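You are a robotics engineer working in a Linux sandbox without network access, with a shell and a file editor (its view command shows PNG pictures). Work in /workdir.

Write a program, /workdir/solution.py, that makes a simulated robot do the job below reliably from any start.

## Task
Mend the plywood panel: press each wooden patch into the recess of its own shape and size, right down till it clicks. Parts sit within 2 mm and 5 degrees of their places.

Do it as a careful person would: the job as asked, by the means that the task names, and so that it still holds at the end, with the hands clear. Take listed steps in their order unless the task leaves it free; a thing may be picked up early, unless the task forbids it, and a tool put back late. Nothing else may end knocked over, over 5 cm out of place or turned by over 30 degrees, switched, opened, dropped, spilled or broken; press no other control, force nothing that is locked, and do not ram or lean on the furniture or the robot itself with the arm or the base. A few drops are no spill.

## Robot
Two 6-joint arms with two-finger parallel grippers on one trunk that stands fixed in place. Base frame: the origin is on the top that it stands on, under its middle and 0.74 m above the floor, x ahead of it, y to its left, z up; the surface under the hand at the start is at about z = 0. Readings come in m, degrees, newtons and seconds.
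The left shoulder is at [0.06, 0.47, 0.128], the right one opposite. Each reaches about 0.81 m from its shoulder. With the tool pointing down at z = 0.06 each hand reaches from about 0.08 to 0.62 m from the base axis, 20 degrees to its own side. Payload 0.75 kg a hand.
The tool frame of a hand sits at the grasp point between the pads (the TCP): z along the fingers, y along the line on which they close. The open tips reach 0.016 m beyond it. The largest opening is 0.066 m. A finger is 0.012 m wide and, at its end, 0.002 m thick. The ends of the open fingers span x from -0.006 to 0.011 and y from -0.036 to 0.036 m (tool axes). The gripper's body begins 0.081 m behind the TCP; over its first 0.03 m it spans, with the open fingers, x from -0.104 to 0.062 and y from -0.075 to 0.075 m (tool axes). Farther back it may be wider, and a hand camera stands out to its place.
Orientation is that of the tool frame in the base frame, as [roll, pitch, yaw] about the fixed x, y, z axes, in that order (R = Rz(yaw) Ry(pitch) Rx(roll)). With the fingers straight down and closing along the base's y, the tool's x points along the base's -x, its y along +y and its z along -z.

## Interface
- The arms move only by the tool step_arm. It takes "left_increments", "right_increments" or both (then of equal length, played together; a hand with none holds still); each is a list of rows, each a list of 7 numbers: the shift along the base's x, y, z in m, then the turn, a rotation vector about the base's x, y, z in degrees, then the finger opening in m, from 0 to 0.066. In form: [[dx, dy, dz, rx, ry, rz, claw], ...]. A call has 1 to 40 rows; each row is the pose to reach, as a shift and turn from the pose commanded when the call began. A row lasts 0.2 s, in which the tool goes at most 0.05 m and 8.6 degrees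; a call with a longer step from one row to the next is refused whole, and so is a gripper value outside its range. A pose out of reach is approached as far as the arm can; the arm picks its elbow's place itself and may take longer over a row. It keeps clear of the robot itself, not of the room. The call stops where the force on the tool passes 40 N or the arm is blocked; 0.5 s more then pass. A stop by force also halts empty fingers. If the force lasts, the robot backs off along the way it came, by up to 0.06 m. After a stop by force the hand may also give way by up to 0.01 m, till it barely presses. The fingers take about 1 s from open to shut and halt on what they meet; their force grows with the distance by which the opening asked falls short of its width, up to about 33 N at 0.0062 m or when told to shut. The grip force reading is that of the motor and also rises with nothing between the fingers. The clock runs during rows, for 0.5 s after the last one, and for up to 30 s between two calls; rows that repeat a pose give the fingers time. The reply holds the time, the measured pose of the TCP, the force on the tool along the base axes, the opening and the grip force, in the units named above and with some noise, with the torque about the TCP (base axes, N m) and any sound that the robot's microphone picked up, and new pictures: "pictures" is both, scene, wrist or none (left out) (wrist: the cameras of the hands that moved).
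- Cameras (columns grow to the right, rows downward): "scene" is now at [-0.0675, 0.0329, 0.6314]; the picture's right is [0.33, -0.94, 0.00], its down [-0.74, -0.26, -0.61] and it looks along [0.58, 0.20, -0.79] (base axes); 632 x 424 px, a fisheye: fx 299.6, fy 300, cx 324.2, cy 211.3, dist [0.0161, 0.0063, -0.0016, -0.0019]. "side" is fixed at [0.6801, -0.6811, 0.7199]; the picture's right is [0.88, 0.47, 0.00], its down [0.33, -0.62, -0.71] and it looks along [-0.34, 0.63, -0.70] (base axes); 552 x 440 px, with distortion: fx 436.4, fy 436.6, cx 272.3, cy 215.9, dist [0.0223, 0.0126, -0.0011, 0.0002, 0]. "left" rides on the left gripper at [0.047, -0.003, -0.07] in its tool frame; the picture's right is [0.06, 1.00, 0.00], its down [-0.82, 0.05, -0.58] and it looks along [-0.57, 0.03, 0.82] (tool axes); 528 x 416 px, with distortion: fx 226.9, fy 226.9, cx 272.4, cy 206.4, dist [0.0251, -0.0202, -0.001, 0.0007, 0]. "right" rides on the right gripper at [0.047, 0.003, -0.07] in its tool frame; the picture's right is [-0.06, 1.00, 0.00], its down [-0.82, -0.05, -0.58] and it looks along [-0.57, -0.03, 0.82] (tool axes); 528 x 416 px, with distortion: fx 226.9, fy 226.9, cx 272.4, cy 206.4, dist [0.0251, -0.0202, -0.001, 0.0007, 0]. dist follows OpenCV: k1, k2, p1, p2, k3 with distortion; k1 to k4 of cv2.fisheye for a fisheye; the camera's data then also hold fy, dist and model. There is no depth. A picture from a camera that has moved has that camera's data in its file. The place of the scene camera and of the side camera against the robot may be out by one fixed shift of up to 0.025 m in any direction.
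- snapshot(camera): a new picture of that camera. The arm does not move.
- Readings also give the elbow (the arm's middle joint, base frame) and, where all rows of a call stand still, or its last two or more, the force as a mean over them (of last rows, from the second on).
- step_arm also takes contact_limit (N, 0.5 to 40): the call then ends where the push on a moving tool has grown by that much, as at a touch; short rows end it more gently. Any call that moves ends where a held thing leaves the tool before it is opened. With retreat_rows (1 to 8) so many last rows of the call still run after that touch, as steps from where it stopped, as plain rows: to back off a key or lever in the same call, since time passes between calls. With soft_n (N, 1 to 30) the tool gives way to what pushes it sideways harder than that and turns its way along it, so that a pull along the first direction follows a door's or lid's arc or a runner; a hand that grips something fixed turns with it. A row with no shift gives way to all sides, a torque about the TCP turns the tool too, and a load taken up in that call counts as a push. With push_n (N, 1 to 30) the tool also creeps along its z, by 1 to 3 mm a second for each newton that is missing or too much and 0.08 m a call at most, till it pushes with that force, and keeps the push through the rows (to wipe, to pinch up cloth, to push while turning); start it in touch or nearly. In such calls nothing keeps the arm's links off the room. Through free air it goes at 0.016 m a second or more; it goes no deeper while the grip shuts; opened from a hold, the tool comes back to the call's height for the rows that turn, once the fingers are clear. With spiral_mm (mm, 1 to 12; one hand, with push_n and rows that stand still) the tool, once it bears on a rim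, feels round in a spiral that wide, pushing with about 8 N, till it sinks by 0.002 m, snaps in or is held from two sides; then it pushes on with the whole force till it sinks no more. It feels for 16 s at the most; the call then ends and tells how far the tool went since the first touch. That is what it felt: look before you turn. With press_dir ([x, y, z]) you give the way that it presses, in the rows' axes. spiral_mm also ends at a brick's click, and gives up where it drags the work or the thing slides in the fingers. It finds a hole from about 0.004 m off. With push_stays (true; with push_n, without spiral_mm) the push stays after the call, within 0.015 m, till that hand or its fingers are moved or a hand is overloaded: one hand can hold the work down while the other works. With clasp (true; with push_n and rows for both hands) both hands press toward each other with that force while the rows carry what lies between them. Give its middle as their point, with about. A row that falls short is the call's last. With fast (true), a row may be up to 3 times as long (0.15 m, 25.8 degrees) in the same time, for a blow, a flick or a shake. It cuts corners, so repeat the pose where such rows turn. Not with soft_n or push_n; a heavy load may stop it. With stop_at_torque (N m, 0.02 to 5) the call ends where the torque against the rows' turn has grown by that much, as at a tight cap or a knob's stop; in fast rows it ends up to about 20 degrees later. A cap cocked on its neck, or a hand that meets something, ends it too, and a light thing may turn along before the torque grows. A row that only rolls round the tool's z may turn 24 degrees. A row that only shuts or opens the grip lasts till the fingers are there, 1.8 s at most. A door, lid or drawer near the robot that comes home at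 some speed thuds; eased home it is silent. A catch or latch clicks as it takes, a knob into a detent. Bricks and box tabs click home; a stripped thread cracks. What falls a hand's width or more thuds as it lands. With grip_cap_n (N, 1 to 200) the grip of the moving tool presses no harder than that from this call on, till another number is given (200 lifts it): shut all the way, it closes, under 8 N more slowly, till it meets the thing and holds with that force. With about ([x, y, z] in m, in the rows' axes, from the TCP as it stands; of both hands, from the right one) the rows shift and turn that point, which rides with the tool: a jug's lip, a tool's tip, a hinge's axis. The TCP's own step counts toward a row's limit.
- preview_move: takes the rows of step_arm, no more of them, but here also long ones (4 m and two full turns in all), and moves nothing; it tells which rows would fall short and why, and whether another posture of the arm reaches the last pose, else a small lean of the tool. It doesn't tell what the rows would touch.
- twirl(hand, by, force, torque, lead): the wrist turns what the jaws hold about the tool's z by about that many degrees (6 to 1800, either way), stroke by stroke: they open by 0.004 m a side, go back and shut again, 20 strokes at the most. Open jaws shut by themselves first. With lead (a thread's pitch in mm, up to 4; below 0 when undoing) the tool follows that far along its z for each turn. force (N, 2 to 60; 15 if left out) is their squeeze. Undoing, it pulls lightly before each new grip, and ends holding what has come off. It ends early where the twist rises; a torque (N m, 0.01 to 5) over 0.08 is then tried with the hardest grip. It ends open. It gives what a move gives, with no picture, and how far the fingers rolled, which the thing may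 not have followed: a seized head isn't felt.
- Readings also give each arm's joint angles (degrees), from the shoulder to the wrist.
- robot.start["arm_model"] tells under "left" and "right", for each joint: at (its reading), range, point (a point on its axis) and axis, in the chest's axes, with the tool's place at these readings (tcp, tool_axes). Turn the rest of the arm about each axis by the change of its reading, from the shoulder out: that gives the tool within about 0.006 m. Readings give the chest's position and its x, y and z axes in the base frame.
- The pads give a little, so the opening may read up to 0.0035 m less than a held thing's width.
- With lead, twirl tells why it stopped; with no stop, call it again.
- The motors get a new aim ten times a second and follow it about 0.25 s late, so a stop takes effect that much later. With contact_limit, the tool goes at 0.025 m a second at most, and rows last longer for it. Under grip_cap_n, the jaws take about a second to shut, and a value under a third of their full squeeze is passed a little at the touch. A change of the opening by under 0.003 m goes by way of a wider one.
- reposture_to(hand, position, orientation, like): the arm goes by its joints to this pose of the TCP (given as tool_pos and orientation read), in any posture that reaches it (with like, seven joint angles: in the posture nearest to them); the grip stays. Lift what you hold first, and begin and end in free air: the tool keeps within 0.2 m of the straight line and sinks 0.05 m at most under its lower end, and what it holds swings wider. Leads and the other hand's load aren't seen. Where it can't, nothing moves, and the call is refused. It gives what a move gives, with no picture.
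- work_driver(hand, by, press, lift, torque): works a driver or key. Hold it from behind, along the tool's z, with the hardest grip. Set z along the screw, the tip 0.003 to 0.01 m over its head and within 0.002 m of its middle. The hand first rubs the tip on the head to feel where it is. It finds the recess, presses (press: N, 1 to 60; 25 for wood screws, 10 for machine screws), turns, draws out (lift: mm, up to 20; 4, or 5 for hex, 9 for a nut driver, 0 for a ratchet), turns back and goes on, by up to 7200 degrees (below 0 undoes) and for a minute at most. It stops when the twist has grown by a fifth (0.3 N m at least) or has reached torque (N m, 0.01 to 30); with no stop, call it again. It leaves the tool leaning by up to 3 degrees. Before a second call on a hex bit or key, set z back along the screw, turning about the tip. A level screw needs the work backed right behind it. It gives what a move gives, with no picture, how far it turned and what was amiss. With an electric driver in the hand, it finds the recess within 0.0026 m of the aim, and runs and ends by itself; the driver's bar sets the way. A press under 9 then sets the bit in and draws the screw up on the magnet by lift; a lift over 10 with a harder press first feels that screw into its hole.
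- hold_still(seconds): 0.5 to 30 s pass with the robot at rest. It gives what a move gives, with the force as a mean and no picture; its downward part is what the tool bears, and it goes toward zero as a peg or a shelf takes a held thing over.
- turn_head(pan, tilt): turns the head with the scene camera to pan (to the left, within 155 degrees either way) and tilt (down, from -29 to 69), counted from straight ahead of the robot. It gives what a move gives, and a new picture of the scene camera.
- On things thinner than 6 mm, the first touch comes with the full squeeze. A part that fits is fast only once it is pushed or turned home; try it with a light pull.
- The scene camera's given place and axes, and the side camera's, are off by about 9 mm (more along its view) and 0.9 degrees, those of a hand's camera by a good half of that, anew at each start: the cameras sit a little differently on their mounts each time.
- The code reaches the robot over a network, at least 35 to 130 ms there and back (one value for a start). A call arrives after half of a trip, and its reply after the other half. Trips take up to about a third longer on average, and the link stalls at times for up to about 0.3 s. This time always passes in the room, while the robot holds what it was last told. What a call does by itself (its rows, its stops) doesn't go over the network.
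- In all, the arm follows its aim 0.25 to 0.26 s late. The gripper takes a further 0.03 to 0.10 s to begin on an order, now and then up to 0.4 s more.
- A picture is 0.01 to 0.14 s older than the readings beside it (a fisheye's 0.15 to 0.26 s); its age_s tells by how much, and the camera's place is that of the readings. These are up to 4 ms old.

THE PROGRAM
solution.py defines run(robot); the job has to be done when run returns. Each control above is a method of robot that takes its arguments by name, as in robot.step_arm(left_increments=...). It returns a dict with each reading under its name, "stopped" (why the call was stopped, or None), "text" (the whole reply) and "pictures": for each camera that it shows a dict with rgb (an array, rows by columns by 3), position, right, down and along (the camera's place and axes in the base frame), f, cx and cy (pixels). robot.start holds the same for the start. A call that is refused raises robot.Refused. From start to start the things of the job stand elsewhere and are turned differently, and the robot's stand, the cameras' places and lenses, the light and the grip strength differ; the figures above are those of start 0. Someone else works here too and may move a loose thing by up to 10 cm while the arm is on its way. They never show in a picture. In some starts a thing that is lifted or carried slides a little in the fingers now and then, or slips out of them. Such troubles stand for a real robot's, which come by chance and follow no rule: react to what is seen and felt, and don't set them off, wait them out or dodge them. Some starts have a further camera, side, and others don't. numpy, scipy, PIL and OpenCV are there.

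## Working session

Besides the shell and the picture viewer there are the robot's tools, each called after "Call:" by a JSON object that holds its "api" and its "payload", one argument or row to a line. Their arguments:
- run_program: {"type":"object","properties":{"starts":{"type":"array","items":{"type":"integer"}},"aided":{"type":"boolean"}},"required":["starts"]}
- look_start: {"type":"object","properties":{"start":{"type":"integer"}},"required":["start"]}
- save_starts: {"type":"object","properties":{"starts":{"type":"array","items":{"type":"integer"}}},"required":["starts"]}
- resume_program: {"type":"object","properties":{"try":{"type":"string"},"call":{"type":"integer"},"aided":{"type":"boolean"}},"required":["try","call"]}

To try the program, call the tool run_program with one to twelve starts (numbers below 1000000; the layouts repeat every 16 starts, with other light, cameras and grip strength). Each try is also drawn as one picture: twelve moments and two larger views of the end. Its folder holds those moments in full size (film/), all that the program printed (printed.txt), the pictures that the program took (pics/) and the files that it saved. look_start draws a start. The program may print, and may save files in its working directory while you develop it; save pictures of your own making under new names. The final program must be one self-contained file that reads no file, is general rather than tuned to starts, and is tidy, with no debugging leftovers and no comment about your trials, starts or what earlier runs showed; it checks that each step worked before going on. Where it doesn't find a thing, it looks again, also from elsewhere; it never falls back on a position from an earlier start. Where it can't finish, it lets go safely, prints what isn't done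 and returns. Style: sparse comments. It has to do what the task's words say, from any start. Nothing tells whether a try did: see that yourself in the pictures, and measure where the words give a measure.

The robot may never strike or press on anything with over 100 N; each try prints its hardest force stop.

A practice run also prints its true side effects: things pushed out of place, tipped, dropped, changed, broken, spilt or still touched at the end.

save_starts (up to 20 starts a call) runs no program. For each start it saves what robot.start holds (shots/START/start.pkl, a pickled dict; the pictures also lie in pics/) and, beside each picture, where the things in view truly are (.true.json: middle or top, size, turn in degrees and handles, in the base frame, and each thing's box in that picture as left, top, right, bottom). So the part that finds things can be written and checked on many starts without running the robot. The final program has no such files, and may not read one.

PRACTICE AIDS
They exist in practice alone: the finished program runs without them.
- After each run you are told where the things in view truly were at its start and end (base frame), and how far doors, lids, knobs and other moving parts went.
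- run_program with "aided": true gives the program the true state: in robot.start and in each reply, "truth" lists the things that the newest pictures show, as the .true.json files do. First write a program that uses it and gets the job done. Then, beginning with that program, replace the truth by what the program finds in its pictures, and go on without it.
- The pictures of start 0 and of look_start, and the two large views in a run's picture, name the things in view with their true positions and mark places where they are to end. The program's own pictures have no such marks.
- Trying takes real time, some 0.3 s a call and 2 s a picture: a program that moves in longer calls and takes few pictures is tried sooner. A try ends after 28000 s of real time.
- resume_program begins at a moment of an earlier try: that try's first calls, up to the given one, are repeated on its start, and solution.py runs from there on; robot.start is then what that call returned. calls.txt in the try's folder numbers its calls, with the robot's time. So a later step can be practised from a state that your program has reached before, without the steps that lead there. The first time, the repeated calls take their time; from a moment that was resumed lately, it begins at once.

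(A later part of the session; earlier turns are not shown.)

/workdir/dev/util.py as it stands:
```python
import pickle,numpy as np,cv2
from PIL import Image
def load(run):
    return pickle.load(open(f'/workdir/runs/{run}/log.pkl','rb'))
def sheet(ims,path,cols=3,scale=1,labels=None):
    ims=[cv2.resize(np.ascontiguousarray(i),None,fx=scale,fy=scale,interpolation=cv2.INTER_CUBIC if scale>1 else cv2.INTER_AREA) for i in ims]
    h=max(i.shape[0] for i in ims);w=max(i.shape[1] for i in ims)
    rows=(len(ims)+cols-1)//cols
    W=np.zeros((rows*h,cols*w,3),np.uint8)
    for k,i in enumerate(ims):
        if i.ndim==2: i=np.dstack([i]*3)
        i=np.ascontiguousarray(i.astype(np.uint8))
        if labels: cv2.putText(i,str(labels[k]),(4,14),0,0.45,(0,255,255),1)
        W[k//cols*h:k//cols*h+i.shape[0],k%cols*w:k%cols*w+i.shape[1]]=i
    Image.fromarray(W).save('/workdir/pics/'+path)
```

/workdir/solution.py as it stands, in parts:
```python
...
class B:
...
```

View /workdir/pics/a.png

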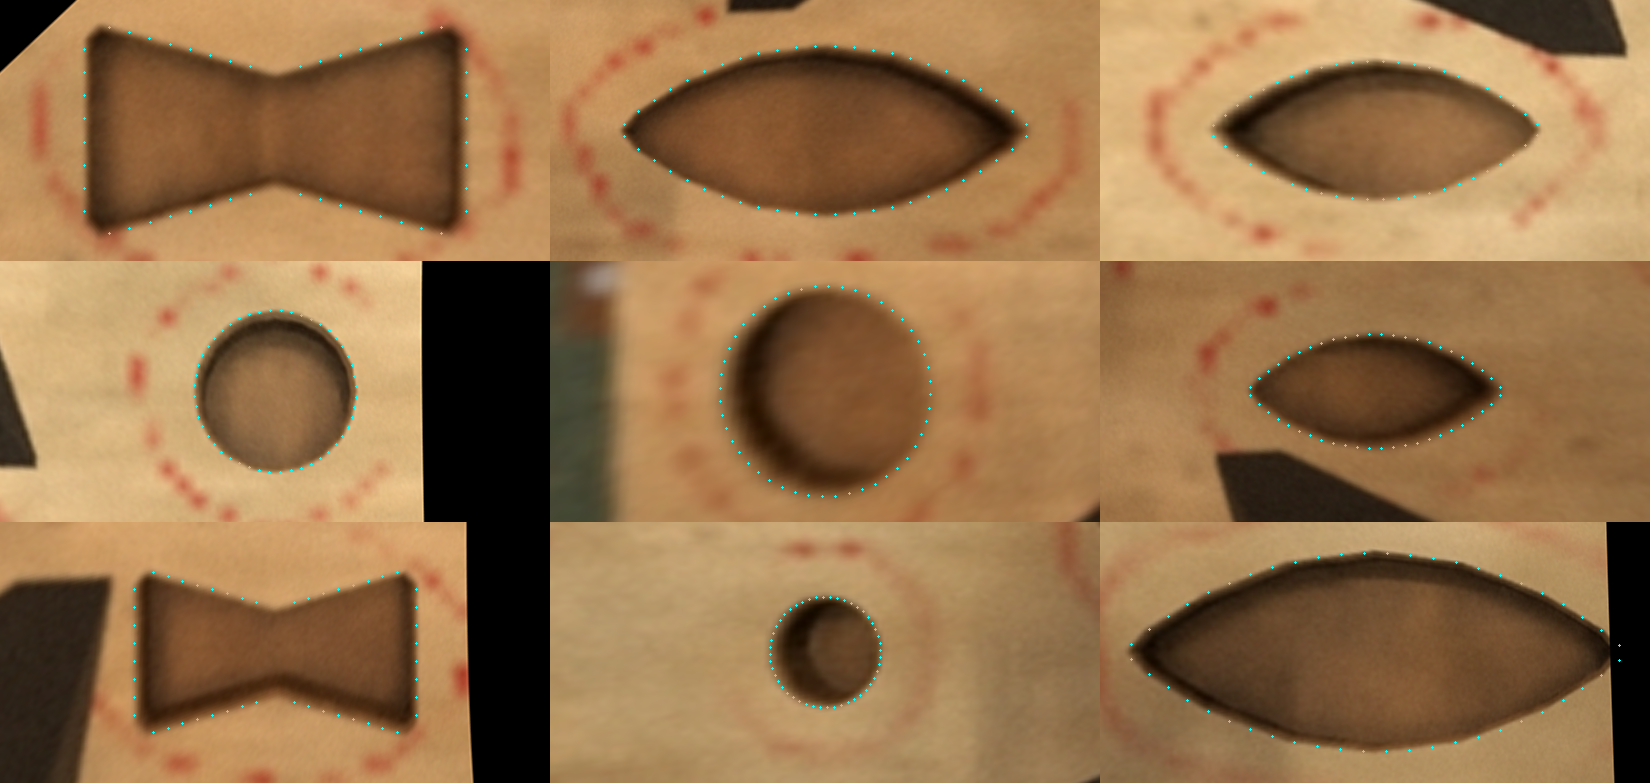

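```bash
cd /workdir/dev; cat > kin0.py <<'E'
from util import *;from geo0 import *
from scipy.optimize import least_squares
np.set_printoptions(suppress=True,linewidth=170,precision=2)
IDX=[0,1,3,4,5,6]
class Kin:
    def __init__(s,m):
        s.at=np.radians(m['at'])[IDX]; s.ax=np.array(m['axis'])[IDX]; s.ax/=np.linalg.norm(s.ax,axis=1)[:,None]; o=np.array([0,0,.128])
        s.pt=np.array(m['point'])[IDX]+o; s.tcp=np.array(m['tcp'])+o; s.R=Rot.from_matrix(np.array(m['tool_axes']).T).as_matrix()
    def fk(s,q,full=False):
        R=np.eye(3);t=np.zeros(3);A=[];P=[]
        for a,p,d in zip(s.ax,s.pt,q-s.at):
            A.append(R@a);P.append(R@p+t)
            r=cv2.Rodrigues(a*d)[0]; t=t+R@(p-r@p); R=R@r
        p=R@s.tcp+t
        return (p,R@s.R,np.array(A),np.array(P)) if full else (p,R@s.R)
    def ik(s,p,R,q):
        for _ in range(20):
            p1,R1,A,P=s.fk(q,True); e=np.r_[p-p1,cv2.Rodrigues(R@R1.T)[0].ravel()]
            J=np.r_[np.cross(A,p1-P).T,A.T]; q=q+np.clip(np.linalg.solve(J,e),-.3,.3)
        return q
def pose(r,h): return np.array(r[h+'_tool_pos']),Rot.from_euler('xyz',r[h+'_orientation'],degrees=True).as_matrix()
if __name__=='__main__':
  L=load('003_start0')
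  for h in('right','left'):
    K=Kin(L[0][2]['arm_model'][h]); D=[];E=[]
    for n,k,r in L:
        if h+'_tool_pos' not in r: continue
        q=np.radians(r[h+'_joint angles'])[IDX]; p,R=K.fk(q); p1,R1=pose(r,h)
        D.append(np.r_[(p1-p)*1e3,Rot.from_matrix(R1@R.T).as_rotvec(degrees=True)])
        if h in r['pictures']:
            c=Cam(r['pictures'][h]); E.append(np.r_[R1.T@(c.p-p1)*1e3,R.T@(c.p-p)*1e3,Rot.from_matrix(R1.T@c.R).as_rotvec(degrees=True)])
    print(np.mean(D,0),np.std(D,0));print(np.mean(E,0),np.std(E,0))
    pc,Rc=pose(L[0][2],h); Rc=np.diag([-1.,1,-1]); qp=K.at
    for i,(n,k,r) in enumerate(L):
        if h+'_increments' not in k or n!='step_arm': continue
        row=np.array(k[h+'_increments'][-1]); pc=pc+row[:3]; Rc=Rot.from_rotvec(row[3:6],degrees=True).as_matrix()@Rc
        q=np.radians(r[h+'_joint angles'])[IDX]; qc=K.ik(pc,Rc,q)
        if h=='right' and i<56: print(i,np.degrees(q-qp),np.degrees(qc-q))
        qp=q
E
python3 kin0.py
```

```text
[ 0.16  0.07  0.11  0.03 -0.03 -0.03] [0.2  0.22 0.23 0.05 0.06 0.06]
[ 47.03   3.37 -69.8   46.94   3.25 -69.83 -26.93 -28.55  90.27] [0.35 0.22 0.14 0.41 0.25 0.21 0.05 0.05 0.03]
2 [ -9.97 -15.46  33.75  -0.07 -18.17 -10.2 ] [-0.39 -1.29  0.69  0.11 -1.   -0.14]
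3 [-0.5 -0.7  0.   0.1 -0.1  0. ] [-0.14 -1.39  0.76  0.   -1.09 -0.19]
4 [0. 0. 0. 0. 0. 0.] [ 0.02 -1.43  0.78 -0.07 -1.12 -0.22]
5 [ -5.3  -4.4  20.5   0.  -16.4  -5.8] [-0.03 -0.67  0.34  0.03 -1.21 -0.01]
6 [ 0.1  0.   0.   0.  -0.5  0. ] [-0.03  0.25 -0.15 -0.14 -0.86  0.45]
7 [ 0.   0.  -0.2 -0.1  0.4  0.5] [ 0.06  1.23 -0.49 -0.2  -0.99  0.29]
8 [ -0.4   1.3  -0.7   0.6   0.4 -45.3] [ 0.35  0.88 -0.14 -0.49 -1.5   0.17]
9 [ 0.3  0.   0.  -0.6 -0.4 -0.2] [ 0.43  0.54  0.33 -0.54 -1.62  0.59]
10 [ 0.2  0.   0.   0.  -0.1  0.2] [ 0.39  0.19  0.79 -0.55 -1.64  0.75]
11 [ -0.2   0.    0.3   0.6   0.  -45.1] [ 0.14 -0.22  1.   -0.48 -1.9   0.35]
12 [-0.1  0.   0.  -0.4  0.1  0. ] [ 0.42 -0.57  1.16 -0.78 -2.02  0.7 ]
13 [ 0.  -0.1  0.1 -0.1 -0.1  0. ] [ 0.59 -0.84  1.24 -0.92 -2.08  0.95]
14 [-27.6  -9.8  -4.2   0.3  14.4 -27.5] [ 0.1  -1.78  1.06 -0.34 -1.99  0.05]
15 [-0.1 -0.7 -0.3 -0.5  0.5 -0.1] [ 0.25 -1.67  1.13 -0.34 -2.25  0.15]
16 [ 0.2 -0.2  0.   0.  -0.1  0.1] [ 0.23 -1.53  1.27 -0.31 -2.46  0.22]
17 [-29.5  -1.9   1.4   1.2  -0.1 -29.7] [ 0.04 -0.74  1.24 -0.09 -2.25  0.05]
18 [ 0.2  0.1  0.  -0.8  0.   0.2] [ 0.34 -0.07  1.35 -0.4  -2.45  0.68]
19 [ 0.2  0.5 -0.1 -0.3 -0.1  0.7] [ 0.43  0.02  1.59 -0.43 -2.53  0.51]
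20 [ 22.   40.5 -42.7  -0.1   2.8  -7.8] [ 0.32  0.23 -0.49 -0.21 -1.11 -0.04]
21 [ 0.2  0.7 -2.8  0.   2.  -0.4] [ 0.34 -0.05  0.06 -0.11 -1.57  0.06]
22 [ 0.   0.  -0.1  0.   0.1  0. ] [ 0.33 -0.27  0.64 -0.05 -2.12  0.26]
23 [ 24.9  -9.7  35.5  -0.9 -24.4  55.5] [ 0.61 -1.49  0.74 -0.66 -1.76  0.89]
24 [ 0.2 -1.8  1.   0.5 -0.7  0. ] [ 0.29 -1.61  0.88 -0.16 -1.79  0.44]
25 [-0.1 -0.1  0.1  0.6  0.  -0.2] [ 0.17 -1.61  1.01 -0.34 -1.94  0.13]
26 [19.2 -1.1  1.  -0.7 -0.2 19.3] [ 0.62 -0.48 -0.06 -0.74 -1.6   0.88]
27 [ 0.3  0.  -0.7  0.2  0.   0. ] [ 0.49  0.57 -0.29 -0.35 -1.59  0.89]
28 [ 0.   0.5  0.   0.8 -0.1  0. ] [ 0.41  1.11 -0.51 -0.73 -1.46  0.82]
29 [ 0.3  0.1 -5.  -1.2  8.  90.4] [ 0.12 -0.68 -0.65 -0.1  -0.64  0.47]
30 [-0.5 -2.   0.1  0.8 -0.6 -0.1] [ 0.22 -1.13  0.3  -0.07 -1.16  0.13]
31 [ 0.  -0.6  1.1  0.  -0.7 -0.4] [ 0.28 -1.04  0.11 -0.06 -0.85  0.18]
32 [ 1.3 -0.2 -1.6 -2.3  2.9 91.7] [-0.13  0.32  0.03  0.53 -1.37 -0.08]
33 [-1.1  0.1  1.   2.2 -2.7 -1.2] [-0.3   0.42  0.48  0.81 -1.4  -0.63]
34 [-0.2  0.   0.4  0.2 -0.1 -0.6] [-0.28  0.61  0.46  0.72 -1.3  -0.55]
35 [ -13.1   -5.8   14.8    0.3   -6.2 -103.1] [ 0.1  -0.65  0.37 -0.4  -1.46  0.23]
36 [ -1.3  -0.8  -0.3   2.    0.9 -92.4] [ 0.34 -0.94  0.15 -0.52 -1.76  0.54]
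37 [-0.1  0.  -0.1  0.1  0.1 -0.2] [ 0.44 -0.94  0.25 -0.62 -1.86  0.74]
38 [ 0.  -0.1  0.  -0.1  0.   0.1] [ 0.44 -0.84  0.25 -0.52 -1.86  0.64]
39 [ 0.   0.  -0.1  0.1  0.   0. ] [ 0.44 -0.84  0.35 -0.62 -1.86  0.64]
40 [-0.2  0.   0.   0.   0.  -0.3] [ 0.44 -0.59  0.   -0.62 -1.76  0.74]
41 [-0.1  0.  -0.2  0.   0.  -0.2] [ 0.34 -0.33 -0.15 -0.62 -1.66  0.74]
42 [-0.2  0.  -0.5  0.   0.1 -0.2] [ 0.33 -0.07 -0.   -0.62 -1.66  0.74]
43 [-0.1  0.  -0.4  0.   0.1 -0.1] [ 0.24  0.19  0.04 -0.62 -1.66  0.65]
44 [-0.4  0.  -0.2  0.   0.1 -0.3] [ 0.44  0.45 -0.12 -0.63 -1.65  0.75]
45 [-0.1  0.1 -0.5  0.   0.  -0.1] [ 0.34  0.61  0.02 -0.63 -1.55  0.66]
46 [0. 0. 0. 0. 0. 0.] [ 0.54  0.35  0.38 -0.63 -1.65  0.85]
47 [0.1 0.  0.1 0.  0.  0.1] [ 0.64  0.09  0.64 -0.62 -1.76  0.95]
48 [0.2 0.  0.1 0.  0.  0.1] [ 0.63 -0.17  0.9  -0.62 -1.86  1.04]
49 [ 0.1 -0.1  0.6  0.   0.   0.1] [ 0.74 -0.33  0.65 -0.62 -1.96  1.14]
50 [ 0.2  0.   0.4  0.  -0.1  0.2] [ 0.74 -0.59  0.6  -0.62 -1.96  1.14]
51 [ 0.3 -0.1  0.5  0.  -0.2  0.2] [ 0.64 -0.74  0.45 -0.62 -1.86  1.14]
52 [ 0.1 -0.2  0.3  0.  -0.2  0.2] [ 0.75 -0.8   0.5  -0.62 -1.76  1.14]
53 [ 0.3 -0.3  0.4  0.  -0.1  0.4] [ 0.66 -0.75  0.45 -0.62 -1.76  0.95]
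54 [0.3 0.  0.  0.  0.  0.3] [ 0.6  -0.53  0.14 -0.62 -1.69  0.89]
55 [0.2 0.  0.  0.  0.  0.2] [ 0.63 -0.31 -0.16 -0.63 -1.61  0.93]
[ 0.02 -0.09  0.09  0.   -0.01  0.01] [0.23 0.18 0.26 0.04 0.05 0.05]
[ 47.26  -3.24 -70.49  47.18  -3.34 -70.56 -28.02 -26.44  83.68] [0.27 0.27 0.15 0.28 0.37 0.28 0.04 0.04 0.02]
```

```bash
cd /workdir/dev; cat > cal0.py <<'E'
from kin0 import *
L=load('003_start0'); C=pickle.load(open('cams2.pkl','rb'))
def grav(K,q):
    p,R,A,P=K.fk(q,True)
    ms=[(1,0.8,(P[1]+P[2])/2),(2,0.6,(P[2]+P[4])/2),(4,0.9,P[4]+R[:,2]*.09),(5,0.1,p+R@[.05,0,-.09])]
    return np.array([sum(m*np.cross(c-P[j],[0,0,-9.81])@A[j] for l,m,c in ms if l>=j) for j in range(6)])
for h in('right','left'):
    K=Kin(L[0][2]['arm_model'][h]); D=[]
    for hh,i,R,p in C:
        if hh!=h: continue
        r=L[i][2]; c=Cam(r['pictures'][h])
        if not D: p1,R1=pose(r,h); mp=R1.T@(c.p-p1); mR=R1.T@c.R
        q=K.ik(*pose(r,h),np.radians(r[h+'_joint angles'])[IDX]); 
        Rt=c.R@mR.T; q2=K.ik(c.p-Rt@mp,Rt,q)
        D.append((i,q,grav(K,q),R,p,q2))
    for which in (1,5):
      def res(v):
        out=[]
        for d in D:
            q,g,R,p=d[which],d[2],d[3],d[4]
            p1,R1=K.fk(q+v[:6]+v[6:12]*g); B=Rot.from_rotvec(v[21:24]).as_matrix(); R1=B@R1; p1=B@(p1-K.pt[0])+K.pt[0]+v[18:21]
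            Rc=R1@Rot.from_rotvec(v[15:18]).as_matrix()@mR; pc=p1+R1@(mp+v[12:15])
            out.append(np.r_[(pc+Rc[:,2]*.1-p-R[:,2]*.1)*1e3,Rot.from_matrix(Rc@R.T).as_rotvec(degrees=True)*3])
        return np.r_[np.concatenate(out),v/np.r_[[.05]*6,[.03]*6,[.005]*3,[.01]*3,[.003]*3,[.005]*3]*.5]
      r=least_squares(res,np.zeros(24),loss='soft_l1'); v=r.x
      print(h,'off',np.degrees(v[:6]),'sag',np.degrees(v[6:12]),'mount',v[12:15]*1e3,np.degrees(v[15:18]),'base',v[18:21]*1e3,np.degrees(v[21:]))
      E=r.fun[:-24].reshape(-1,6)/[1,1,1,3,3,3]; print(E.std(0))
    if h=='right':
        for d,e in zip(D,E): print(d[0],e,d[2][1:5])
E
python3 cal0.py
```

```text
right off [ 1.01 -0.48  0.52 -3.21 -1.49 -0.01] sag [-0.    0.04 -0.03  0.58  0.83  0.08] mount [-8.96 -7.71  5.73] [ 0.07 -0.23  0.06] base [-3.06  3.73 -2.4 ] [-0.18 -0.15  0.01]
[0.24 0.17 0.14 0.05 0.06 0.05]
right off [ 1.05 -0.49  0.63 -3.28 -1.42  0.02] sag [ 0.    0.04 -0.07  0.64  0.58  0.06] mount [-8.31 -7.21  6.01] [-0.03 -0.18  0.06] base [-2.22  3.39 -2.56] [-0.14 -0.19  0.01]
[0.24 0.19 0.18 0.04 0.05 0.04]
0 [ 0.21  0.23  0.36 -0.    0.09  0.02] [ 6.77  3.69 -0.04 -0.04]
4 [-0.08 -0.48 -0.48  0.   -0.01 -0.04] [ 5.3   3.78 -0.04 -0.03]
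7 [-0.24  0.07 -0.31 -0.07 -0.07  0.14] [ 4.63  3.56 -0.03 -0.03]
10 [-0.31 -0.38 -0.09  0.01 -0.09  0.09] [ 4.73  3.52  0.   -0.05]
13 [ 0.07 -0.08  0.34  0.02  0.08  0.02] [ 4.72  3.52  0.03 -0.04]
16 [-0.47 -0.25  0.3   0.   -0.05 -0.03] [ 3.88  3.79  0.05 -0.01]
19 [ 0.09 -0.5  -0.13 -0.01 -0.04 -0.01] [3.77 3.82 0.05 0.01]
22 [ 1.27 -0.04  0.28 -0.01  0.03 -0.08] [7.75 3.84 0.05 0.01]
25 [-0.18  0.4  -0.06 -0.19  0.18  0.13] [ 6.31  3.38  0.03 -0.03]
28 [-0.01 -0.28  0.14 -0.01 -0.    0.01] [ 6.27  3.39  0.02 -0.03]
31 [ 0.19  0.03 -0.49 -0.05 -0.05  0.07] [ 6.19  3.57 -0.04 -0.03]
34 [ 0.21 -0.2  -0.04  0.05  0.06 -0.05] [ 6.26  3.64 -0.03  0.05]
37 [ 0.12  0.21  0.06  0.02  0.05 -0.02] [ 5.31  3.32  0.   -0.07]
38 [-0.14  0.16  0.23  0.03 -0.03 -0.01] [ 5.31  3.33  0.   -0.06]
39 [ 0.22  0.12 -0.15 -0.01  0.1  -0.14] [ 5.31  3.33  0.   -0.06]
40 [-0.12 -0.02 -0.13  0.03 -0.   -0.  ] [ 5.31  3.33  0.   -0.06]
41 [ 0.01  0.16  0.19  0.01  0.   -0.02] [ 5.31  3.34  0.   -0.06]
42 [-0.13  0.2   0.01 -0.01  0.02 -0.02] [ 5.34  3.36  0.   -0.05]
43 [-0.05  0.03 -0.05 -0.   -0.   -0.01] [ 5.36  3.38  0.   -0.05]
44 [-0.17  0.03  0.1  -0.    0.01 -0.01] [ 5.36  3.39  0.   -0.05]
45 [-0.01  0.01  0.09 -0.01 -0.04 -0.01] [ 5.39  3.4   0.   -0.04]
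46 [-0.04 -0.1   0.06  0.   -0.05 -0.03] [ 5.39  3.4   0.   -0.04]
47 [ 0.04 -0.04 -0.09 -0.01 -0.04  0.  ] [ 5.38  3.4   0.   -0.04]
48 [-0.2  -0.08  0.13 -0.02 -0.05  0.  ] [ 5.38  3.4   0.   -0.04]
49 [-0.09  0.08  0.05 -0.03  0.03  0.01] [ 5.35  3.37  0.   -0.05]
50 [ 0.1   0.15 -0.09 -0.   -0.02 -0.01] [ 5.34  3.35  0.   -0.06]
51 [-0.05  0.04 -0.04  0.01 -0.02 -0.02] [ 5.31  3.34  0.   -0.06]
52 [-0.02  0.12  0.04  0.01 -0.   -0.  ] [ 5.29  3.33  0.   -0.06]
53 [ 0.01 -0.03 -0.05  0.01 -0.01  0.  ] [ 5.26  3.33  0.   -0.06]
54 [ 0.09  0.09  0.1   0.03  0.05 -0.  ] [ 5.25  3.33  0.   -0.06]
55 [ 0.05  0.09 -0.19  0.02  0.02  0.02] [ 5.25  3.33  0.   -0.06]
56 [ 0.02 -0.2   0.01 -0.01  0.04  0.  ] [ 5.26  3.35 -0.   -0.06]
57 [-0.04  0.27  0.05  0.    0.    0.02] [ 5.27  3.36  0.   -0.05]
58 [-0.12  0.06  0.08 -0.   -0.01 -0.  ] [ 5.29  3.38  0.   -0.05]
59 [-0.03 -0.06  0.04  0.01  0.02 -0.02] [ 5.3   3.38 -0.   -0.05]
60 [-0.06 -0.07  0.1   0.01 -0.   -0.02] [ 5.3   3.38 -0.   -0.05]
61 [-0.02  0.02  0.11  0.   -0.02  0.  ] [ 5.3   3.38 -0.   -0.05]
62 [ 0.02 -0.18 -0.06  0.01  0.03 -0.01] [ 5.29  3.37  0.   -0.05]
63 [ 0.12 -0.04 -0.05 -0.01 -0.02  0.01] [ 5.28  3.37  0.   -0.05]
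64 [ 0.12  0.24 -0.06 -0.01 -0.01 -0.01] [ 5.27  3.36  0.   -0.05]
65 [ 0.06  0.26 -0.02 -0.01  0.01  0.  ] [ 5.26  3.35  0.   -0.06]
66 [ 0.06 -0.17 -0.13 -0.    0.    0.01] [ 5.25  3.34  0.   -0.06]
67 [ 0.   -0.03 -0.13  0.02 -0.   -0.  ] [ 5.24  3.33  0.   -0.06]
left off [ 0.9  -0.15  0.5  -2.82 -1.14 -0.31] sag [-0.   -0.   -0.02  0.38 -0.27 -0.08] mount [ 1.54  4.74 -1.32] [ 0.07  0.18 -0.04] base [-1.73 -2.17 -0.57] [ 0.15 -0.04 -0.01]
[0.24 0.26 0.13 0.05 0.07 0.03]
left off [ 0.88  0.03  0.41 -2.82 -1.33 -0.28] sag [-0.   -0.01  0.03  0.63 -0.15 -0.05] mount [ 2.15  4.69 -2.57] [ 0.01  0.18 -0.04] base [-1.45 -2.07 -0.79] [ 0.08 -0.08 -0.01]
[0.23 0.24 0.12 0.05 0.06 0.02]
```

```bash
cd /workdir/dev; python3 -c "import matplotlib; print(matplotlib.__version__)"; cat > fr0.py <<'E'
from kin0 import *
def scatter(x,y,w=300,h=260,col=None,title=''):
    im=np.full((h,w,3),255,np.uint8); x=np.array(x);y=np.array(y)
    fx=lambda v:int(10+(v-x.min())/(np.ptp(x)+1e-9)*(w-20)); fy=lambda v:int(h-20-(v-y.min())/(np.ptp(y)+1e-9)*(h-40))
    cv2.line(im,(fx(0),0),(fx(0),h),(200,200,200));cv2.line(im,(0,fy(0)),(w,fy(0)),(200,200,200))
    for i,(a,b) in enumerate(zip(x,y)): cv2.circle(im,(fx(a),fy(b)),2,(0,0,0) if col is None else col[i],-1)
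    cv2.putText(im,f'x {x.min():.2f}..{x.max():.2f} y {y.min():.2f}..{y.max():.2f}',(4,h-5),0,.4,(0,0,0)); cv2.putText(im,title,(4,12),0,.4,(0,0,0)); im[:,-1]=0;im[-1]=0
    return im
if __name__=='__main__':
  L=load('003_start0'); ims=[]
  for h in('right','left'):
    K=Kin(L[0][2]['arm_model'][h]); D=[]
    pc,Rc=pose(L[0][2],h); qp=K.at
    for i,(n,k,r) in enumerate(L):
        if h+'_increments' not in k or n!='step_arm': continue
        row=np.array(k[h+'_increments'][-1]); pc=pc+row[:3]; Rc=Rot.from_rotvec(row[3:6],degrees=True).as_matrix()@Rc
        q=K.ik(*pose(r,h),np.radians(r[h+'_joint angles'])[IDX]); qc=K.ik(pc,Rc,q)
        p1,R1,A,P=K.fk(q,True); J=np.r_[np.cross(A,p1-P).T,A.T]; tau=-J.T@np.r_[r[h+'_force'],r[h+'_ft_torque']]
        D.append([np.degrees(q-qp),np.degrees(qc-q),tau]); qp=q
    D=np.array(D)
    for j in range(6):
        a=np.polyfit(D[:,1,j],D[:,2,j],1); print(h,j,a,np.std(np.polyval(a,D[:,1,j])-D[:,2,j])/a[0])
        ims.append(scatter(D[:,1,j],D[:,2,j],col=[(255,0,0) if d>.12 else (0,0,255) if d<-.12 else (0,0,0) for d in D[:,0,j]],title=f'{h} {j}'))
  sheet(ims,'a.png',6)
E
python3 fr0.py
```

```text
right 0 [ 0.13 -0.08] 2.2475929273689665
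right 1 [ 0.22 -0.52] 5.659653740237826
right 2 [ 0.89 -0.26] 4.317526531708164
right 3 [-0.03 -0.01] -4.900018212913567
right 4 [0.58 1.41] 3.5337727084975046
right 5 [ 0.02 -0.01] 2.333801263905375
left 0 [ 0.32 -0.1 ] 0.9324387415402065
left 1 [-0.56 -1.09] -3.2842737619191227
left 2 [0.62 0.34] 7.255739267992997
left 3 [-0.04 -0.02] -3.072663026213494
left 4 [0.55 0.98] 5.580157905886069
left 5 [ 0.02 -0.01] 1.6465227996320353Traceback (most recent call last):
  File "<string>", line 1, in <module>
    import matplotlib; print(matplotlib.__version__)
    ^^^^^^^^^^^^^^^^^
ModuleNotFoundError: No module named 'matplotlib'
```

View /workdir/pics/a.png

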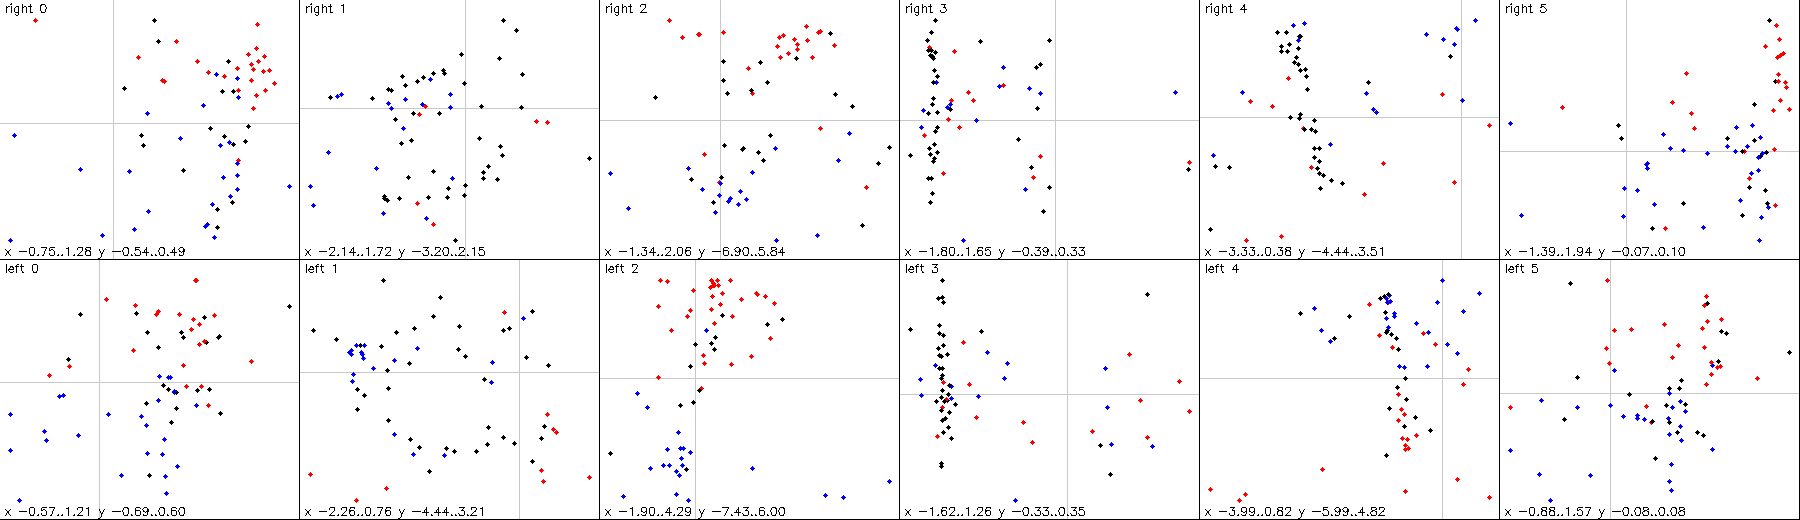

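```bash
cd /workdir; cat > dev/head.py <<'E'
import numpy as np, pickle, time, os, cv2
from scipy.spatial.transform import Rotation as Rot
np.set_printoptions(suppress=True,linewidth=170,precision=2)
LOG=[]
IDX=[0,1,3,4,5,6]
class Kin:
    def __init__(s,m):
        s.at=np.radians(m['at'])[IDX]; s.ax=np.array(m['axis'])[IDX]; s.ax/=np.linalg.norm(s.ax,axis=1)[:,None]; o=np.array([0,0,.128])
        s.pt=np.array(m['point'])[IDX]+o; s.tcp=np.array(m['tcp'])+o; s.R=Rot.from_matrix(np.array(m['tool_axes']).T).as_matrix()
    def fk(s,q,full=False):
        R=np.eye(3);t=np.zeros(3);A=[];P=[]
        for a,p,d in zip(s.ax,s.pt,q-s.at):
            A.append(R@a);P.append(R@p+t)
            r=cv2.Rodrigues(a*d)[0]; t=t+R@(p-r@p); R=R@r
        p=R@s.tcp+t
        return (p,R@s.R,np.array(A),np.array(P)) if full else (p,R@s.R)
    def ik(s,p,R,q):
        for _ in range(20):
            p1,R1,A,P=s.fk(q,True); e=np.r_[p-p1,cv2.Rodrigues(R@R1.T)[0].ravel()]
            J=np.r_[np.cross(A,p1-P).T,A.T]; q=q+np.clip(np.linalg.solve(J,e),-.3,.3)
        return q
def down(yaw): return Rot.from_euler('xyz',[180,0,180+yaw],degrees=True).as_matrix()
def rv(R): return Rot.from_matrix(R).as_rotvec(degrees=True)
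class B:
    def __init__(s,robot): s.r=robot; s.last=robot.start; s.K={h:Kin(robot.start['arm_model'][h]) for h in('left','right')}; LOG.append(('start',{},dict(robot.start))); s.claw=.066
    def pose(s,h): return np.array(s.last[h+'_tool_pos']),Rot.from_euler('xyz',s.last[h+'_orientation'],degrees=True).as_matrix()
    def q(s,h): return s.K[h].ik(*s.pose(h),np.radians(s.last[h+'_joint angles'])[IDX])
    def call(s,name,**k):
        r=getattr(s.r,name)(**k); LOG.append((name,k,dict(r)))
        if 'left_tool_pos' in r or 'right_tool_pos' in r: s.last={**s.last,**r}
        return r
    def go(s,h,p,R,v=0.03,**k):
        p0,R0=s.pose(h); d=np.array(p)-p0; w=rv(R@R0.T)
        n=int(max(1,np.ceil(np.linalg.norm(d)/v),np.ceil(np.linalg.norm(w)/8)))
        rows=[list(d*(i+1)/n)+list(w*(i+1)/n)+[s.claw] for i in range(n)]
        rows.append(rows[-1])
        return s.call('step_arm',**{h+'_increments':rows},**k)
    def joints(s,h,qc,qs,**k):
        p0,R0=s.K[h].fk(qc); rows=[]
        for q in qs:
            p,R=s.K[h].fk(q); rows.append([*(p-p0),*rv(R@R0.T),s.claw])
        return s.call('step_arm',**{h+'_increments':rows},**k)
E
cat dev/head.py - > solution.py <<'E'
def run(robot):
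    b=B(robot); rng=np.random.default_rng(0); D=[]
    try:
        b.go('left',[0.25,0.42,0.25],down(0))
        h='right'
        b.go(h,[.35,-.15,.07],down(90)); qc=b.K[h].ik(np.array([.35,-.15,.07]),down(90),b.q(h)); q0=qc.copy()
        A=np.radians([.4,1.4,.8,.8,.8,.8])
        for d in [1]*8+[-1]*14+[1]*14+[-1]*8+[0]*3:
            qn=qc+d*A*.25*[1,-1,1,1,1,1]; b.joints(h,qc,[qn,qn]); qc=qn; D.append(('ramp',qc,b.q(h)))
        for i in range(30):
            qn=q0+rng.uniform(-2,2,6)*A; b.joints(h,qc,[(qn+qc)/2,qn,qn]); qc=qn; D.append(('rand',qc,b.q(h)))
        for name,amps,rep in (('d1',np.linspace(2.5,.5,12),1),('d2',np.linspace(1.8,.4,8),2),('d3',np.linspace(1.5,.5,6),3)):
            for i in range(12):
                qn=q0+rng.uniform(-2,2,6)*np.radians(.7)
                b.joints(h,qc,[qn]+[qn+A*a*(-1)**k*[1,1,-1,1,1,1] for k,a in enumerate(amps) for _ in range(rep)]+[qn]); qc=qn; D.append((name,qc,b.q(h)))
    finally:
        pickle.dump(LOG,open('log.pkl','wb')); pickle.dump(D,open('D.pkl','wb'))
E
```

```text
(no output)
```

Call:
{"api": "run_program", "payload": {
  "starts": [0,1],
  "aided": true
}}

```text
start 0: the program ran to its end; ended at 230 s after 115 calls; force stops 0; side effects: none; picture: runs/004_start0/film.png
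truly, at the start (base frame, m): large boat patch middle [0.564, -0.307, 0.008], turned -31.0 degrees; small round patch middle [0.23, -0.389, 0.008], turned -51.0 degrees; small butterfly patch middle [0.275, 0.369, 0.008], turned 8.0 degrees; tiny boat patch middle [0.28, 0.276, 0.008], turned -122.0 degrees; large round patch middle [0.351, 0.288, 0.008], turned -70.0 degrees; medium round patch middle [0.574, -0.389, 0.008], turned 75.0 degrees; small boat patch middle [0.473, -0.365, 0.008], turned -111.0 degrees; medium boat patch middle [0.641, 0.06, 0.008], turned -147.0 degrees; large butterfly patch middle [0.462, 0.292, 0.008], turned 68.0 degrees; plywood panel middle [0.35, -0.08, 0.009], turned -90.0 degrees
truly, at the end (base frame, m): large boat patch middle [0.564, -0.307, 0.008], turned -31.0 degrees; small round patch middle [0.23, -0.389, 0.008], turned -51.0 degrees; small butterfly patch middle [0.275, 0.369, 0.008], turned 8.0 degrees; tiny boat patch middle [0.28, 0.276, 0.008], turned -122.0 degrees; large round patch middle [0.351, 0.288, 0.008], turned -70.0 degrees; medium round patch middle [0.574, -0.389, 0.008], turned 75.0 degrees; small boat patch middle [0.473, -0.365, 0.008], turned -111.0 degrees; medium boat patch middle [0.641, 0.06, 0.008], turned -147.0 degrees; large butterfly patch middle [0.462, 0.292, 0.008], turned 68.0 degrees; plywood panel middle [0.35, -0.08, 0.009], turned -90.0 degrees

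start 1: the program ran to its end; ended at 241 s after 115 calls; force stops 0; side effects: none; picture: runs/004_start1/film.png
truly, at the start (base frame, m): large boat patch middle [0.524, -0.346, 0.008], turned -51.0 degrees; small round patch middle [0.221, -0.409, 0.008], turned -159.0 degrees; small butterfly patch middle [0.337, 0.427, 0.008], turned 37.0 degrees; tiny boat patch middle [0.185, 0.358, 0.008], turned 178.0 degrees; large round patch middle [0.508, 0.395, 0.008], turned 80.0 degrees; medium round patch middle [0.386, -0.532, 0.008], turned 56.0 degrees; small boat patch middle [0.389, -0.382, 0.008], turned 97.0 degrees; medium boat patch middle [0.562, 0.246, 0.008], turned -178.0 degrees; large butterfly patch middle [0.309, 0.32, 0.008], turned -30.0 degrees; plywood panel middle [0.3, -0.03, 0.009], turned -90.0 degrees
truly, at the end (base frame, m): large boat patch middle [0.524, -0.346, 0.008], turned -51.0 degrees; small round patch middle [0.221, -0.409, 0.008], turned -159.0 degrees; small butterfly patch middle [0.337, 0.427, 0.008], turned 37.0 degrees; tiny boat patch middle [0.185, 0.358, 0.008], turned 178.0 degrees; large round patch middle [0.508, 0.395, 0.008], turned 80.0 degrees; medium round patch middle [0.386, -0.532, 0.008], turned 56.0 degrees; small boat patch middle [0.389, -0.382, 0.008], turned 97.0 degrees; medium boat patch middle [0.562, 0.246, 0.008], turned -178.0 degrees; large butterfly patch middle [0.309, 0.32, 0.008], turned -30.0 degrees; plywood panel middle [0.3, -0.03, 0.009], turned -90.0 degrees
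```

```bash
cd /workdir/dev; ls ../runs; cat > fr1.py <<'E'
from fr0 import *
import glob
ims=[]
for f in sorted(glob.glob('../runs/*/D.pkl')):
    D=pickle.load(open(f,'rb')); n=np.array([d[0] for d in D]); qc=np.degrees([d[1] for d in D]); q=np.degrees([d[2] for d in D]); dq=np.diff(q,axis=0,prepend=q[:1])
    for k in ('rand','d1','d2','d3'): print(k,(qc-q)[n==k].mean(0),(qc-q)[n==k].std(0))
    for k in ('ramp','rand'):
      m=n==k
      for j in range(6): ims.append(scatter((qc-qc[0])[m,j],(q-qc[0])[m,j],h=220,title=f'{k} {j}') if k=='ramp' else scatter((qc-q+dq)[m,j],dq[m,j],h=220,title=f'{k} {j}'))
sheet(ims,'a.png',6)
E
python3 fr1.py
```

```text
002_start14
003_start0
004_start0
004_start1
rand [ 0.66 -0.3   0.28 -1.32 -1.65  1.21] [0.16 0.99 0.4  0.19 0.23 0.22]
d1 [ 0.7  -0.32  0.13 -1.2  -1.64  1.23] [0.11 0.21 0.17 0.15 0.13 0.2 ]
d2 [ 0.66 -0.51  0.44 -1.22 -1.7   1.2 ] [0.08 0.25 0.24 0.09 0.15 0.12]
d3 [ 0.75 -0.19  0.13 -1.21 -1.52  1.36] [0.15 0.22 0.18 0.08 0.17 0.17]
rand [ 0.72 -0.21  0.55 -1.48 -1.89  1.28] [0.18 1.   0.44 0.15 0.3  0.2 ]
d1 [ 0.65 -0.42  0.59 -1.4  -1.85  1.29] [0.05 0.14 0.15 0.05 0.13 0.06]
d2 [ 0.7  -0.31  0.36 -1.38 -1.76  1.42] [0.09 0.18 0.15 0.13 0.14 0.13]
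d3 [ 0.73 -0.16  0.43 -1.34 -1.81  1.42] [0.11 0.14 0.13 0.12 0.1  0.16]
```

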